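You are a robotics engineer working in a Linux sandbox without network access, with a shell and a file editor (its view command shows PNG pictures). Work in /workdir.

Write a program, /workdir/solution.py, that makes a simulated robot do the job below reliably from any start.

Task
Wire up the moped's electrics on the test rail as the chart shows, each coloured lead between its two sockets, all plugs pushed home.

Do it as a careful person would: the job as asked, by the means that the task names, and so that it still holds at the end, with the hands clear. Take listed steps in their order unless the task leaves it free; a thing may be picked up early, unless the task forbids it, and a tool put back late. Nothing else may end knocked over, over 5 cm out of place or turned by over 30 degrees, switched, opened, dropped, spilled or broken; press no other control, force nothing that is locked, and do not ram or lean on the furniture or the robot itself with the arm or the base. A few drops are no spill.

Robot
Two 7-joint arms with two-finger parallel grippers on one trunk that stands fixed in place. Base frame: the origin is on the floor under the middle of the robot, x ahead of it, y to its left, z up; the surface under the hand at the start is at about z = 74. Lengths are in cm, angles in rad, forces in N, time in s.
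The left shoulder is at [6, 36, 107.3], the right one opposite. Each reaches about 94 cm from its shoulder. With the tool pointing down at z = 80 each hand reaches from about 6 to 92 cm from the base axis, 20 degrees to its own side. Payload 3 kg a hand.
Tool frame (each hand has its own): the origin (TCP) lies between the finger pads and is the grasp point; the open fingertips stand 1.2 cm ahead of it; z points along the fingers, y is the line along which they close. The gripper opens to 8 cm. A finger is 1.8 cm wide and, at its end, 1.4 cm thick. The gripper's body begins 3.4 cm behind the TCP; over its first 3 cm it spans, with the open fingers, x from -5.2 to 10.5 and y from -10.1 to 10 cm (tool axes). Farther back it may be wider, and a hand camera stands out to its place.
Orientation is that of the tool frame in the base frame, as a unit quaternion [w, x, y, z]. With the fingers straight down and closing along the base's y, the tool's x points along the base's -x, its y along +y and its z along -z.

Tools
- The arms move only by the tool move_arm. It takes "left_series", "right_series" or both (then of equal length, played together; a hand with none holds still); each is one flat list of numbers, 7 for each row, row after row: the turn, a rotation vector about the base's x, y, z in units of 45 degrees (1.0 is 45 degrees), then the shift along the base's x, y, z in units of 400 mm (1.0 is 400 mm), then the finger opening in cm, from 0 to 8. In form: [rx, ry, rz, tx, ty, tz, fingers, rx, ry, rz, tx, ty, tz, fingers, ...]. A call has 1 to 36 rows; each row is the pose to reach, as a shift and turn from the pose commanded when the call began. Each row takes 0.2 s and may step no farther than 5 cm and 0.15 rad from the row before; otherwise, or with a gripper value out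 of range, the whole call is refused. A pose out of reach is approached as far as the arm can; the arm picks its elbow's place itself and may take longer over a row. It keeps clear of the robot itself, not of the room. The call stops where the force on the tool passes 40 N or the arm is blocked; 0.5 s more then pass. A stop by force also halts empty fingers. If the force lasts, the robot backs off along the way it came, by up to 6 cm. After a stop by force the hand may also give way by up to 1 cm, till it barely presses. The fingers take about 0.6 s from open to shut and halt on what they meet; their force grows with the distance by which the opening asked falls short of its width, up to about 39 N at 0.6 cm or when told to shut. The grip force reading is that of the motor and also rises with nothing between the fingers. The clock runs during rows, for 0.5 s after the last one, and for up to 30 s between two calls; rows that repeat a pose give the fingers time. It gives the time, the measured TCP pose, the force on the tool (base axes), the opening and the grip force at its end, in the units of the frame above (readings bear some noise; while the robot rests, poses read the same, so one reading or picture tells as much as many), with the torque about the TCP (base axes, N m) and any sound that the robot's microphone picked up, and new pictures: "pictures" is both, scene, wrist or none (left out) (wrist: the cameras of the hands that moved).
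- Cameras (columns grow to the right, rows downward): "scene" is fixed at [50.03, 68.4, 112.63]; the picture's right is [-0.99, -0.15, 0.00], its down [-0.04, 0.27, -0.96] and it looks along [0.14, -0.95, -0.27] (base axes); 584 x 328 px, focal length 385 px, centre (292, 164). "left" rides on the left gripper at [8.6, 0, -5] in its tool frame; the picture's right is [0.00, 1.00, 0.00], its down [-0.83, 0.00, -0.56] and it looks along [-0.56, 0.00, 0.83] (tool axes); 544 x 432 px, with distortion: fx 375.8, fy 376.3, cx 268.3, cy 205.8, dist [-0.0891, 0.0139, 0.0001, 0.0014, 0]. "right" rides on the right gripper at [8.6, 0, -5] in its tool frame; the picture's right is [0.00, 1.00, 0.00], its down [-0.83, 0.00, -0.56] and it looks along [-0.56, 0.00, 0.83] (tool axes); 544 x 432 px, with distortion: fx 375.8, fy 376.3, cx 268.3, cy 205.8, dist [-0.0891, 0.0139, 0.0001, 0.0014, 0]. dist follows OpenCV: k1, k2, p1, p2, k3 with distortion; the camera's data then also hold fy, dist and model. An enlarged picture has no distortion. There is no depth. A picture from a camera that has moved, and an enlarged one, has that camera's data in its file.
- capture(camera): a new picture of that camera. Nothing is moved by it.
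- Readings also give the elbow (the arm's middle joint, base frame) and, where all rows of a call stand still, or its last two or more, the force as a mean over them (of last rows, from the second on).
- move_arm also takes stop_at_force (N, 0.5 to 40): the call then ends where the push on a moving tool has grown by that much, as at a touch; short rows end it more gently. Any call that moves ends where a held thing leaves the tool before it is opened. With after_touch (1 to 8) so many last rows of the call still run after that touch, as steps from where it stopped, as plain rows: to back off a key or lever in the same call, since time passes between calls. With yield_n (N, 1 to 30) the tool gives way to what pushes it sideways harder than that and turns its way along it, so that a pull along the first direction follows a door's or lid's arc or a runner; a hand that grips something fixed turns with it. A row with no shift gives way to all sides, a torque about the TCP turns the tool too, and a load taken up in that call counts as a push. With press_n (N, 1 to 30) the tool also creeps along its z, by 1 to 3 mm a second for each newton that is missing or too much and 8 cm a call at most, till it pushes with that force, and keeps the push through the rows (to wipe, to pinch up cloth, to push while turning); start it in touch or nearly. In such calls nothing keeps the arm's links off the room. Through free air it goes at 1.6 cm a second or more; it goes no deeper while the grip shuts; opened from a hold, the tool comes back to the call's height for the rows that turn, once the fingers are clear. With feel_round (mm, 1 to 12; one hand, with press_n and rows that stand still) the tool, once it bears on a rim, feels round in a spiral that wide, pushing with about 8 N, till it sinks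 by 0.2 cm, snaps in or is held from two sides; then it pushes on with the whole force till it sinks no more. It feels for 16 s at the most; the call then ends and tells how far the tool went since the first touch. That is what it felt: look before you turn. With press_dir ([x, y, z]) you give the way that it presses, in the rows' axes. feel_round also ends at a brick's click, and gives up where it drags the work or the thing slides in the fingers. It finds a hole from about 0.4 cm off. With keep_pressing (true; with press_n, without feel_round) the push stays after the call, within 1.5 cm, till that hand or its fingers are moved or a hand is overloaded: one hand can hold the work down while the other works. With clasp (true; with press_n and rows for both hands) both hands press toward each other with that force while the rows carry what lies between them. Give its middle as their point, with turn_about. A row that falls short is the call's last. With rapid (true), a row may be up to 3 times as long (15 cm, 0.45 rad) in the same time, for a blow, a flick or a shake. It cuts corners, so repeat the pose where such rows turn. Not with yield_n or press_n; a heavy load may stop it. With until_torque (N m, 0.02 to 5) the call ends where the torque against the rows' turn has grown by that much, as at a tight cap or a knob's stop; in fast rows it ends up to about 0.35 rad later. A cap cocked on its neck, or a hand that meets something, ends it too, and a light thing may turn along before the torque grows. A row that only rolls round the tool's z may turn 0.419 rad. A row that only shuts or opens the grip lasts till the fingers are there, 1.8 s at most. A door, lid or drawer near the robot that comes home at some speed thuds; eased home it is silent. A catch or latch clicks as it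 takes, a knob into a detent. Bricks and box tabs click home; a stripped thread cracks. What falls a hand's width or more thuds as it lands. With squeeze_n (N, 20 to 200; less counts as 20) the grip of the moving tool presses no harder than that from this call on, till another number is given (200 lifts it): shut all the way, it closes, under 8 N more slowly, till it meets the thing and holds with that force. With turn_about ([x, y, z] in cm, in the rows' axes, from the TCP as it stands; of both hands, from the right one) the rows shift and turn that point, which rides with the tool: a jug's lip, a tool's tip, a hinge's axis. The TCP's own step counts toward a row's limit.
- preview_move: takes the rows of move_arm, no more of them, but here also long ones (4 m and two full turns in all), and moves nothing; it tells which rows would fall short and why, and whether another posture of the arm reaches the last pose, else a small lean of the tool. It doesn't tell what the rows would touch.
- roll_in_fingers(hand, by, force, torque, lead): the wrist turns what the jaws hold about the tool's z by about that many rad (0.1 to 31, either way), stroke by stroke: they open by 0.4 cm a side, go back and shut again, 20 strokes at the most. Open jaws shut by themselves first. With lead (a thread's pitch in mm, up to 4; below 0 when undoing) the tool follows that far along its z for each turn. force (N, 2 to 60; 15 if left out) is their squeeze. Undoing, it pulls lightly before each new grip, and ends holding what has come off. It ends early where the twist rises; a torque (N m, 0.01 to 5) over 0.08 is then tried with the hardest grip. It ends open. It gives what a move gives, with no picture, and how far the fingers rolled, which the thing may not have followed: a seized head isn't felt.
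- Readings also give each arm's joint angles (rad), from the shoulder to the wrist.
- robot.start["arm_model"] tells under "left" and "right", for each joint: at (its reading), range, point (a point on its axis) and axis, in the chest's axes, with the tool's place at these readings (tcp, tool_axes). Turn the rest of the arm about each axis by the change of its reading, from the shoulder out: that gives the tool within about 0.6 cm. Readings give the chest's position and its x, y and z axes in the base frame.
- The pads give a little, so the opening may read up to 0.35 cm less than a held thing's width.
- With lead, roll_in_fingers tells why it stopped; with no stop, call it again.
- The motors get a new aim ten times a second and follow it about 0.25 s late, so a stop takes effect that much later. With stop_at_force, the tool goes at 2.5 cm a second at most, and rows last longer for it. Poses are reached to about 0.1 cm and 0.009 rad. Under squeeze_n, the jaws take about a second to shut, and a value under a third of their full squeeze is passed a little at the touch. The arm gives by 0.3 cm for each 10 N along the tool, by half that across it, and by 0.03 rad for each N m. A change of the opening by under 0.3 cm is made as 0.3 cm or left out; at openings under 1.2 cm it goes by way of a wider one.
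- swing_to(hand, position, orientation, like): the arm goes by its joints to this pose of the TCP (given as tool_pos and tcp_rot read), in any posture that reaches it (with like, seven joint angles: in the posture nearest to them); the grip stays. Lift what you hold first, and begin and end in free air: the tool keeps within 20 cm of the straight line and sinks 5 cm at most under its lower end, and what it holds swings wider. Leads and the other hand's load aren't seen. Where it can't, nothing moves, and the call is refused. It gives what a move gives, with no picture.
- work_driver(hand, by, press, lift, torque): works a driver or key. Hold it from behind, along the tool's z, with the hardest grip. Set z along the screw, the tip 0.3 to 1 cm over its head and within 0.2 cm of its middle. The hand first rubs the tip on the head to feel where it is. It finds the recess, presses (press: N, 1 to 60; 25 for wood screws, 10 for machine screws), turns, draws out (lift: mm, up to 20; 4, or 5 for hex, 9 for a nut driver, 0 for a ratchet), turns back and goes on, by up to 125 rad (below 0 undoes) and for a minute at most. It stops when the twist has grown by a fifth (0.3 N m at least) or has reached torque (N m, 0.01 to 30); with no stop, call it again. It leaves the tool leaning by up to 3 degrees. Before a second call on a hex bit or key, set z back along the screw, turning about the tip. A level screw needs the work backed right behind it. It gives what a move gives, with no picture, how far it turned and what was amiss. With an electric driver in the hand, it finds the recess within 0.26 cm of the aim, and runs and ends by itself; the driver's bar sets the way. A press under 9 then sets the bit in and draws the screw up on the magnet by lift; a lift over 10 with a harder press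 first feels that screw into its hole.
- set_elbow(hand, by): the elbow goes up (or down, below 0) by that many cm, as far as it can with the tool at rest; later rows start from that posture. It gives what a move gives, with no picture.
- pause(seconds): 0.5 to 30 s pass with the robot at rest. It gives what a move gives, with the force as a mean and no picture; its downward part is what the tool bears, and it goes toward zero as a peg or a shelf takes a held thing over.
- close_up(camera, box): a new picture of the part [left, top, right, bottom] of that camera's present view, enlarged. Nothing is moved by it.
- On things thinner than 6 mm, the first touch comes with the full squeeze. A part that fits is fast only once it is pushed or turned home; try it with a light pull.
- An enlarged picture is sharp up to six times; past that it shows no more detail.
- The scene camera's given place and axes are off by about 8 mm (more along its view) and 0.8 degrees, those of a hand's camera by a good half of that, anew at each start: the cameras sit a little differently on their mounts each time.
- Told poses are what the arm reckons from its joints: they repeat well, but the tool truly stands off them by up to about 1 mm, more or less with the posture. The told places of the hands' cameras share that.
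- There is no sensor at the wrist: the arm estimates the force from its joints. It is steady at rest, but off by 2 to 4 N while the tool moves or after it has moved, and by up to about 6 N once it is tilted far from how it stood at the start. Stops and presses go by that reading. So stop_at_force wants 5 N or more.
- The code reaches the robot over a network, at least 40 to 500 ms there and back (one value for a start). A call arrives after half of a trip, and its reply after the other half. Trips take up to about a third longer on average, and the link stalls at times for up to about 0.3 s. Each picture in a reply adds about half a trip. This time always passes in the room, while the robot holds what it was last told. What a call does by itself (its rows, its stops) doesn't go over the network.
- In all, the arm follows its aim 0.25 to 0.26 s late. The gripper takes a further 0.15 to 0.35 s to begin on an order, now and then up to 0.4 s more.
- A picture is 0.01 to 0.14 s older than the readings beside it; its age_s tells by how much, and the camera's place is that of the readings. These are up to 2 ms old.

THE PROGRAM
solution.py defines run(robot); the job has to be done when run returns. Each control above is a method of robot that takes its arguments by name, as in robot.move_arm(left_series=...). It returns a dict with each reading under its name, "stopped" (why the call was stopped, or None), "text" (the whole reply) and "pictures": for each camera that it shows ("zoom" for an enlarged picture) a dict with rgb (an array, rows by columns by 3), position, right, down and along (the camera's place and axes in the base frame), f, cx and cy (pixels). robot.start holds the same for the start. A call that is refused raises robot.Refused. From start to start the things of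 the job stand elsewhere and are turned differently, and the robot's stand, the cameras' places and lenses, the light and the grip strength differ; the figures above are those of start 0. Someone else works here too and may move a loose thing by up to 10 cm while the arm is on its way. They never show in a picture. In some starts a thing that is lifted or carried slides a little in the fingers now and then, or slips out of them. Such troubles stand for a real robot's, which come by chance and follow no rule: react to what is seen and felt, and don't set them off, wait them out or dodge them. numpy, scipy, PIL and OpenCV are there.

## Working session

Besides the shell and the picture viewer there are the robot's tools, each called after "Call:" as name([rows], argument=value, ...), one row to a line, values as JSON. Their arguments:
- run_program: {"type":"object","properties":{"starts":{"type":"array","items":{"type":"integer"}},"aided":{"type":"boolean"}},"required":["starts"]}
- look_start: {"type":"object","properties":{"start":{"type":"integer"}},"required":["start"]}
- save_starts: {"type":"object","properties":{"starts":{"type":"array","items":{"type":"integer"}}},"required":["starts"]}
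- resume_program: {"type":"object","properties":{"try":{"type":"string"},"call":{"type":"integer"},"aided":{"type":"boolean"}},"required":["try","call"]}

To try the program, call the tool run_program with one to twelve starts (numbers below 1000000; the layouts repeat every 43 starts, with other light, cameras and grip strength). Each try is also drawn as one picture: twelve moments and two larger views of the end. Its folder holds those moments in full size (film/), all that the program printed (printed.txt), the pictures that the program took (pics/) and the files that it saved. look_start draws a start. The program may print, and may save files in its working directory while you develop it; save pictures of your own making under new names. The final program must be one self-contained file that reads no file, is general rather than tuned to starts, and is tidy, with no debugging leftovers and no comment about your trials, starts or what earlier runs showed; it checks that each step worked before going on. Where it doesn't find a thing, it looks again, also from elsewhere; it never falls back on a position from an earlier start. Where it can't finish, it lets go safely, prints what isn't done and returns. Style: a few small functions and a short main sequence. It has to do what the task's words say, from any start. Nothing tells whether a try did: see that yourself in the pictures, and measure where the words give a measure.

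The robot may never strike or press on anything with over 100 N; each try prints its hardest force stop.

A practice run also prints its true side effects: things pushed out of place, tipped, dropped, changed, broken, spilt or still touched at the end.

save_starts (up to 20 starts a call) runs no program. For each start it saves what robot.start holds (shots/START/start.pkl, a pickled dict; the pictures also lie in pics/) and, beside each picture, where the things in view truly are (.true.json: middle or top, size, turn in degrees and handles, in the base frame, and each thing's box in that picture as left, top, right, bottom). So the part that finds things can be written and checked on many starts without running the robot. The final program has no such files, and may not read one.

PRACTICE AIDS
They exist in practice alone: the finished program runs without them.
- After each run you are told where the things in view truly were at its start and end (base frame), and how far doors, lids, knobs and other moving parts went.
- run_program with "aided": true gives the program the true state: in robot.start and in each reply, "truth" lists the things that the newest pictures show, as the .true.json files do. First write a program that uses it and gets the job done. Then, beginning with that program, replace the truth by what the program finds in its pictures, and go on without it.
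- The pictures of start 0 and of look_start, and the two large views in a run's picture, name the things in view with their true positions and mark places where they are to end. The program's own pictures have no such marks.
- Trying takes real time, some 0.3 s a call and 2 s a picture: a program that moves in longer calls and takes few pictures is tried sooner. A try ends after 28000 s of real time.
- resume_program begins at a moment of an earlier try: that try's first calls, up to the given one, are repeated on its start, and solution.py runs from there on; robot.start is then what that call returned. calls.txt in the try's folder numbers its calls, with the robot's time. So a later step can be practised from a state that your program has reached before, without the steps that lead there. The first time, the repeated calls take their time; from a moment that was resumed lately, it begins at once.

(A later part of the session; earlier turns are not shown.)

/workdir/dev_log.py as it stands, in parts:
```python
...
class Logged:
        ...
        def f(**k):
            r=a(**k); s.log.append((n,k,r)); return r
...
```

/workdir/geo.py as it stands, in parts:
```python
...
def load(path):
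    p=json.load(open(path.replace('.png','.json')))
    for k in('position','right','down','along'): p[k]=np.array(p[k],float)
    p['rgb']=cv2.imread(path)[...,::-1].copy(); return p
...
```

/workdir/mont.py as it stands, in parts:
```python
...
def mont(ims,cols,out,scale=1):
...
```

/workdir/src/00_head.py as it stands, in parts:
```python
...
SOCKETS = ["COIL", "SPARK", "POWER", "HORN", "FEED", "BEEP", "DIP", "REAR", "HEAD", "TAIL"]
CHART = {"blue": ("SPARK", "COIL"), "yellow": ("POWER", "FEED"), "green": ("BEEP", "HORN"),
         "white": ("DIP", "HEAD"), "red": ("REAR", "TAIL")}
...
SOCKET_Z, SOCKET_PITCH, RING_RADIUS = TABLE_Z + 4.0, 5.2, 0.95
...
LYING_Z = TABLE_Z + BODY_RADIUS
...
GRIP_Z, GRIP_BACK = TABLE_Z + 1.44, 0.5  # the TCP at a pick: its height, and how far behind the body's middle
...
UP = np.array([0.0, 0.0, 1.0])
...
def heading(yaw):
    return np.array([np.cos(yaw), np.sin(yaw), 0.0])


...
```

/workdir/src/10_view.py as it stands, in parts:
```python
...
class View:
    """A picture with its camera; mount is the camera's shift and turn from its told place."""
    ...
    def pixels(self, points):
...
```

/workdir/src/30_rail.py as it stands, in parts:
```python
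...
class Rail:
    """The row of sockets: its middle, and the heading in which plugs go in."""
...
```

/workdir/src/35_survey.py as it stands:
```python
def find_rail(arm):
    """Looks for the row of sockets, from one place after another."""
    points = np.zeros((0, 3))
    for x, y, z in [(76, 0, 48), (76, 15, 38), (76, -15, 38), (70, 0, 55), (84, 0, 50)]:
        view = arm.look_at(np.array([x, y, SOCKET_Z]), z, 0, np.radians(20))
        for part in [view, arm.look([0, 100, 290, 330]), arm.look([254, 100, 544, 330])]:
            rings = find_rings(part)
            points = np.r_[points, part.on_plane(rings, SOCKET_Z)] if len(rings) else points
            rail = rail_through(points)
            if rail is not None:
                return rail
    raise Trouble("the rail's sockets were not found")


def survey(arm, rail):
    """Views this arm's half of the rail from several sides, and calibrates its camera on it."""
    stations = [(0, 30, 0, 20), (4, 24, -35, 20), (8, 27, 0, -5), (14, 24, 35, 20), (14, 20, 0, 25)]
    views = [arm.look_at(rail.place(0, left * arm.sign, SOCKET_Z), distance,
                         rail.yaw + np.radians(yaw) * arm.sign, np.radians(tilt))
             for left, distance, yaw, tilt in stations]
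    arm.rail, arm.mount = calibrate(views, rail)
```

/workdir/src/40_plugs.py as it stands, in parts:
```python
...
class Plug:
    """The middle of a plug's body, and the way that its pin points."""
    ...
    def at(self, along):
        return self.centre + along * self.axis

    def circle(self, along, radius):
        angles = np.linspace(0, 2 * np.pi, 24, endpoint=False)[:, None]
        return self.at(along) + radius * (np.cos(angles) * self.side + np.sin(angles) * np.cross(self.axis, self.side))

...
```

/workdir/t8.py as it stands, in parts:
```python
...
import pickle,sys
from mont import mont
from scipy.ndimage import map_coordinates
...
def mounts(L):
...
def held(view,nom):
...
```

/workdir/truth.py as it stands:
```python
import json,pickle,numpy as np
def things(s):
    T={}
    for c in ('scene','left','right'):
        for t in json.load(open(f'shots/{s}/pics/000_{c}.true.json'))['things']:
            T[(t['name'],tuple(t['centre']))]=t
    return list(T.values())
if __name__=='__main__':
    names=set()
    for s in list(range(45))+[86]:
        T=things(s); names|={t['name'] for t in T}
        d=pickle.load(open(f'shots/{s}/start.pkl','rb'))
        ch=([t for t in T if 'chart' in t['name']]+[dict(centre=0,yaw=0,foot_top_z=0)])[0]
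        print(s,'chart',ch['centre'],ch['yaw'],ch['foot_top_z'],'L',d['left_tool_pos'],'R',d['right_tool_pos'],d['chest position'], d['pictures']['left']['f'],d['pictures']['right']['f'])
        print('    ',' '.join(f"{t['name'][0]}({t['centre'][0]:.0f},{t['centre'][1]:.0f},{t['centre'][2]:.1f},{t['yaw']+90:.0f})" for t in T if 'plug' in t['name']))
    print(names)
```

View /workdir/tmp/a.png

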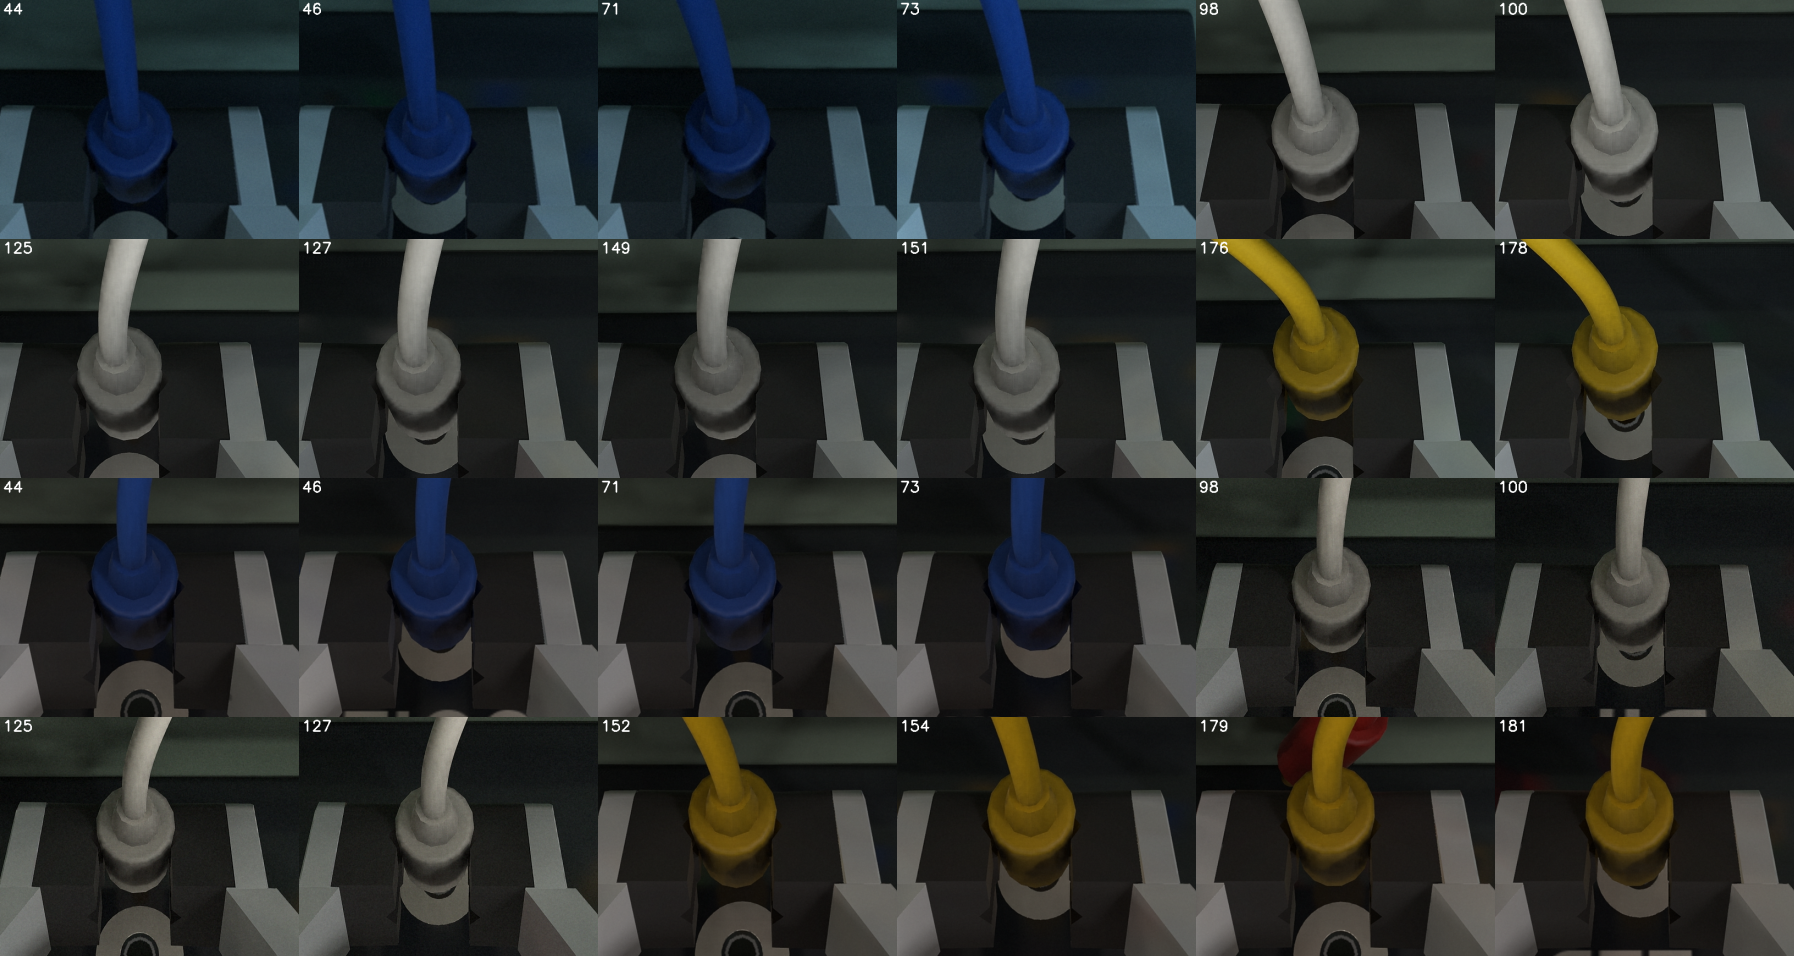

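```bash
cd /workdir && sed -i 's/^from mont import mont/from show import mont,lab/' t8.py && time python3 t8.py
```

```text
010_start0 44 left shift [0.19 0.03 0.06] pitch -0.5 tip [0.19 0.03 0.04] score 0.97 0.97 truth [ 0.09 -0.    0.1 ]
010_start0 71 left shift [ 0.29  0.09 -0.07] pitch 0.0 tip [ 0.29  0.09 -0.07] score 0.95 0.97 truth [ 0.11  0.06 -0.02]
010_start0 98 right shift [ 0.1  -0.04 -0.08] pitch 1.0 tip [ 0.1  -0.04 -0.03] score 0.95 1.00 truth [-0.01 -0.03 -0.01]
010_start0 125 right shift [ 0.39 -0.06 -0.09] pitch 0.8 tip [ 0.39 -0.06 -0.05] score 0.99 1.00 truth [ 0.18 -0.04  0.01]
010_start0 149 right shift [ 0.29 -0.07 -0.12] pitch 0.2 tip [ 0.29 -0.07 -0.11] score 0.99 1.00 truth [ 0.06 -0.03  0.  ]
010_start0 176 right shift [ 0.19 -0.05 -0.35] pitch -0.2 tip [ 0.19 -0.05 -0.36] score 0.93 0.98 truth [-0.03 -0.06 -0.21]
010_start11 44 left shift [ 0.39 -0.13 -0.07] pitch 0.8 tip [ 0.38 -0.13 -0.04] score 0.99 0.95 truth [ 0.06  0.12 -0.1 ]
010_start11 71 left shift [ 0.19 -0.09  0.03] pitch 0.2 tip [ 0.19 -0.09  0.04] score 0.99 0.93 truth [0.06 0.13 0.  ]
010_start11 98 right shift [ 0.29  0.01 -0.1 ] pitch 0.8 tip [ 0.29  0.01 -0.06] score 0.99 0.99 truth [-0.03 -0.01  0.  ]
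010_start11 125 right shift [ 0.19 -0.01 -0.13] pitch 0.8 tip [ 0.19 -0.01 -0.1 ] score 0.99 0.99 truth [-0.05 -0.06 -0.05]
010_start11 152 left shift [-0.   -0.12  0.09] pitch -1.2 tip [-0.   -0.12  0.03] score 0.99 0.97 truth [-0.04  0.04  0.03]
010_start11 179 left shift [-0.   -0.1   0.03] pitch -0.5 tip [-0.   -0.1   0.01] score 0.98 0.97 truth [-0.04  0.09  0.04]
010_start11 206 right shift [ 0.1   0.06 -0.14] pitch -0.5 tip [ 0.1   0.06 -0.16] score 0.99 0.99 truth [-0.01 -0.02 -0.13]
010_start11 233 left shift [-0.82  0.28  0.74] pitch 16.2 tip [-0.93  0.28  1.46] score 0.25 0.44 truth [ 2.38 -5.03 -1.08]
010_start11 260 left shift [ 0.1  -0.06 -0.26] pitch -0.5 tip [ 0.1  -0.06 -0.28] score 0.97 0.86 truth [-0.01  0.15 -0.2 ]
010_start11 287 left shift [-0.37 -0.08 -0.06] pitch 20.8 tip [-0.54 -0.08  0.86] score 0.61 0.37 truth [-1.18  0.07 -1.33]
010_start4 44 left shift [ 0.19  0.1  -0.02] pitch 0.5 tip [0.19 0.1  0.  ] score 0.98 0.94 truth [-0.05  0.04  0.02]
010_start4 71 left shift [ 0.29  0.04 -0.05] pitch 0.5 tip [ 0.29  0.04 -0.03] score 0.99 0.93 truth [-0.04 -0.02 -0.03]
010_start4 98 right shift [ 0.29  0.12 -0.04] pitch 0.2 tip [ 0.29  0.12 -0.03] score 0.99 1.00 truth [ 0.05  0.02 -0.03]
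010_start4 125 right shift [ 0.38  0.1  -0.09] pitch 0.8 tip [ 0.38  0.1  -0.06] score 0.99 1.00 truth [ 0.09 -0.06  0.02]
real	0m10.786s
user	0m9.890s
sys	0m1.227s
```

```bash
cd /workdir && cat > t9.py <<'E'
from t8 import *
def ring(view,rail,k):
    light=np.log(cv2.GaussianBlur(view.rgb.astype(np.float32),(0,0),1.5).max(2)+5)
    sh=np.mgrid[-0.5:0.51:0.02,-0.5:0.51:0.02].reshape(2,-1).T
    cs=rail.sockets[k]+sh@np.array([rail.leftward,UP]); a=np.radians(np.arange(-125,-54,7))
    sp=np.cos(a)[:,None]*rail.leftward+np.sin(a)[:,None]*UP
    i,o=[map_coordinates(light,np.moveaxis(view.pixels(cs[:,None]+r*sp)[...,::-1],-1,0),order=1,mode='nearest') for r in (RING_RADIUS-0.03,RING_RADIUS+0.03)]
    s=np.tanh((i-o)/1.0).mean(1); return cs[s.argmax()],s.max()
for run in ['010_start0','010_start11','010_start4']:
    L=pickle.load(open(f'runs/{run}/log.pkl','rb')); M=mounts(L)
    for s in M: print(s,M[s][0].middle,M[s][0].yaw,M[s][1][:3])
    P=[(i,k,r) for i,(n,k,r) in enumerate(L) if n=='close_up' and k['box']==[178,270,358,414]][::2]
    for i,k,r in P:
        side=k['camera']; rail,m=M[side]; v=View(r['pictures']['zoom'],m); tcp=np.array(L[i-1][2][side+'_tool_pos'])
        nom=Plug('x',tcp+GRIP_BACK*rail.inward-UP*(GRIP_Z+0.03-LYING_Z),rail.yaw)
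        p,s,t=held(v,nom)
        if s<0.8: continue
        T=[np.array(q['centre']) for q in r.get('truth',[]) if 'plug' in q['name']]
        T=min(T,key=lambda c:np.linalg.norm(c-nom.centre))
        kk=np.abs(rail.sockets[:,1]-tcp[1]).argmin(); true=Rail([0,5*round(rail.middle[1]/5),78],0).sockets[kk]
        c,sc=ring(v,rail,kk); want=(true-T)[1:]
        print(run,i,side,kk,'err blind',(rail.sockets[kk]-nom.centre)[1:]-want,'visual',(rail.sockets[kk]-p.at(2.6))[1:]-want,'relative',(c-p.at(2.6))[1:]-want,'%.2f'%sc)
E
python3 t9.py
```

```text
left [74.45 -9.94 77.99] 0.00021219252592632342 [ 0.51 -0.25 -0.08]
right [74.43 -9.94 77.94] 0.0035084702033067058 [ 0.48 -0.21  0.08]
010_start0 44 left 1 err blind [0.06 0.09] visual [0.03 0.04] relative [ 0.03 -0.02] 0.76
010_start0 71 left 0 err blind [ 0.12 -0.03] visual [0.04 0.03] relative [0.04 0.01] 0.76
010_start0 98 right 6 err blind [ 0.03 -0.07] visual [ 0.07 -0.04] relative [ 0.03 -0.06] 0.79
010_start0 125 right 8 err blind [ 0.02 -0.05] visual [0.07 0.  ] relative [ 0.03 -0.04] 0.77
010_start0 149 right 8 err blind [ 0.03 -0.06] visual [0.09 0.04] relative [0.05 0.  ] 0.77
010_start0 176 right 2 err blind [-0.   -0.27] visual [0.04 0.09] relative [-0.02  0.09] 0.81
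left [79.42  9.82 78.04] -0.001925310491955963 [ 0.32  0.21 -0.06]
right [79.49 10.02 78.02] -0.0007338709887833468 [ 0.35 -0.22 -0.9 ]
010_start11 44 left 0 err blind [-0.06 -0.06] visual [ 0.08 -0.02] relative [ 0.02 -0.02] 0.85
010_start11 71 left 1 err blind [-0.05  0.04] visual [0.04 0.  ] relative [ 0.02 -0.06] 0.82
010_start11 98 right 6 err blind [0.01 0.02] visual [0.   0.09] relative [0.04 0.05] 0.80
010_start11 125 right 8 err blind [-0.04 -0.03] visual [-0.03  0.07] relative [0.01 0.01] 0.77
010_start11 152 left 2 err blind [-0.14  0.07] visual [-0.01  0.04] relative [-0.03 -0.  ] 0.79
010_start11 179 left 4 err blind [-0.09  0.08] visual [0.02 0.08] relative [-0.02  0.02] 0.81
010_start11 206 right 9 err blind [ 0.   -0.11] visual [-0.05  0.05] relative [0.01 0.01] 0.82
010_start11 260 left 5 err blind [-0.03 -0.16] visual [0.04 0.12] relative [0.02 0.04] 0.84
left [74.47  0.05 78.03] -0.002381685973240121 [0.08 0.17 0.04]
right [74.39  0.17 78.01] 0.004709664650790765 [0.02 0.38 0.12]
010_start4 44 left 1 err blind [0.09 0.05] visual [-0.    0.05] relative [ 0.04 -0.01] 0.85
010_start4 71 left 0 err blind [ 0.03 -0.  ] visual [-0.    0.02] relative [ 0.02 -0.02] 0.84
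010_start4 98 right 6 err blind [ 0.19 -0.02] visual [0.05 0.  ] relative [ 0.03 -0.04] 0.76
010_start4 125 right 8 err blind [0.11 0.03] visual [-0.01  0.09] relative [-0.05  0.01] 0.78
```

```bash
cd /workdir && cat > t10.py <<'E'
from t8 import *
ims=[]
for s in [0,3,7,11,20,33]:
    d=pickle.load(open(f'shots/{s}/start.pkl','rb')); v=View(d['pictures']['scene']); im=v.rgb[...,::-1].copy()
    for x in range(20,81,10):
        for y in range(-60,31,10):
            q=v.pixels(np.array([x,y,74.])).round().astype(int); cv2.circle(im,tuple(q),1 if (x!=30 and y!=-40) else 2,(0,255,255) if x!=30 and y!=-40 else (0,0,255),-1)
    ims.append(im[120:])
mont(ims,3,'tmp/a.png',1.1)
E
python3 t10.py
```

```text
(no output)
```

View /workdir/tmp/a.png

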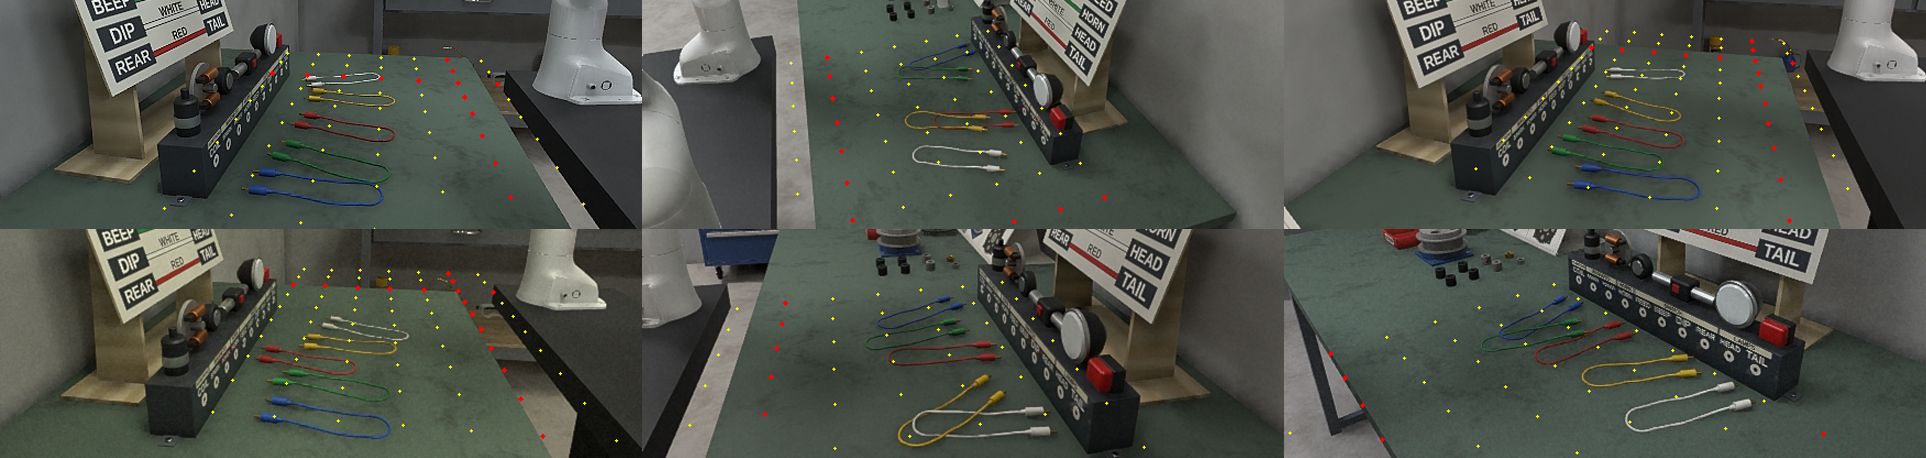

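```bash
cd /workdir && cat > t11.py <<'E'
from t8 import *
from truth import things
COL=dict(blue=(255,80,0),green=(0,170,0),red=(0,0,230),yellow=(0,200,230),white=(255,255,255))
ims=[]
for s in range(43):
    T=things(s); ch=[t for t in T if 'chart' in t['name']]
    cx,cy=ch[0]['centre'][:2]; face=74.5 if cx<95.5 else 79.5; cy=5*round(cy/5)
    im=np.full((150,270,3),70,np.uint8); f=lambda p:(int(135-(p[1]-cy)*3.5),int(8+(face-p[0])*3.5))
    for k in range(10): cv2.circle(im,f([face,cy+(4.5-k)*5.2]),3,COL[[c for c in CHART if SOCKETS[k] in CHART[c]][0]],-1)
    for c in COL:
        P=[t for t in T if t['name']==c+' plug']
        P=sorted(P,key=lambda t:t['centre'][2])
        for t in P:
            h=heading(np.radians(t['yaw']+90)); p=np.array(t['centre']); cv2.line(im,f(p+h),f(p-1.5*h),COL[c],4); cv2.line(im,f(p),f(p-17*h),COL[c],1)
            if p[2]>74.75: cv2.circle(im,f(p),8,(255,0,255),1)
        if len(P)==2: cv2.line(im,*[f(np.array(t['centre'])-17*heading(np.radians(t['yaw']+90))) for t in P],COL[c],1)
    cv2.putText(im,str(s),(2,145),0,0.5,(255,255,255)); im[-1]=0; im[:,-1]=0; ims.append(im)
mont(ims,7,'tmp/a.png',1)
E
python3 t11.py
```

```text
Traceback (most recent call last):
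  File "/workdir/t11.py", line 7, in <module>
    cx,cy=ch[0]['centre'][:2]; face=74.5 if cx<95.5 else 79.5; cy=5*round(cy/5)
          ~~^^^
IndexError: list index out of range
```

View /workdir/tmp/a.png

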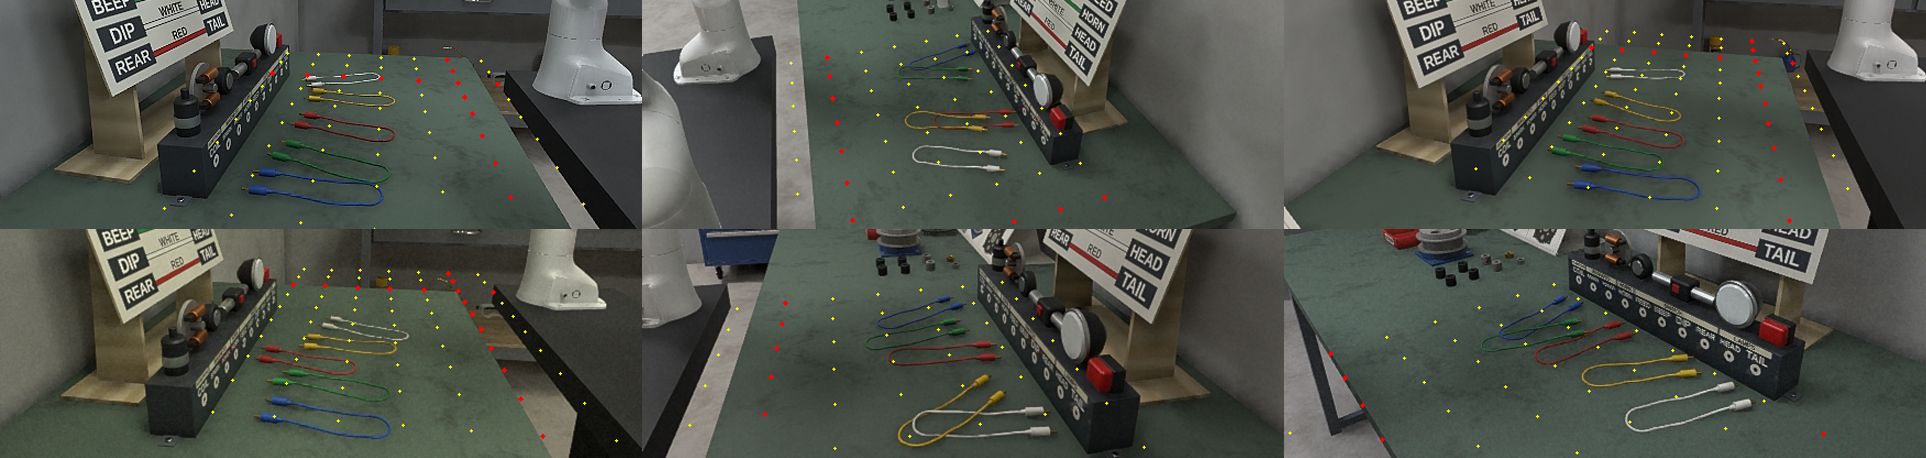

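```bash
cd /workdir && sed -i "s/^    cx,cy=ch\[0\]\['centre'\]\[:2\];/    cx,cy=ch[0]['centre'][:2] if ch else (93,0);/" t11.py && python3 t11.py && echo ok
```

```text
ok
```

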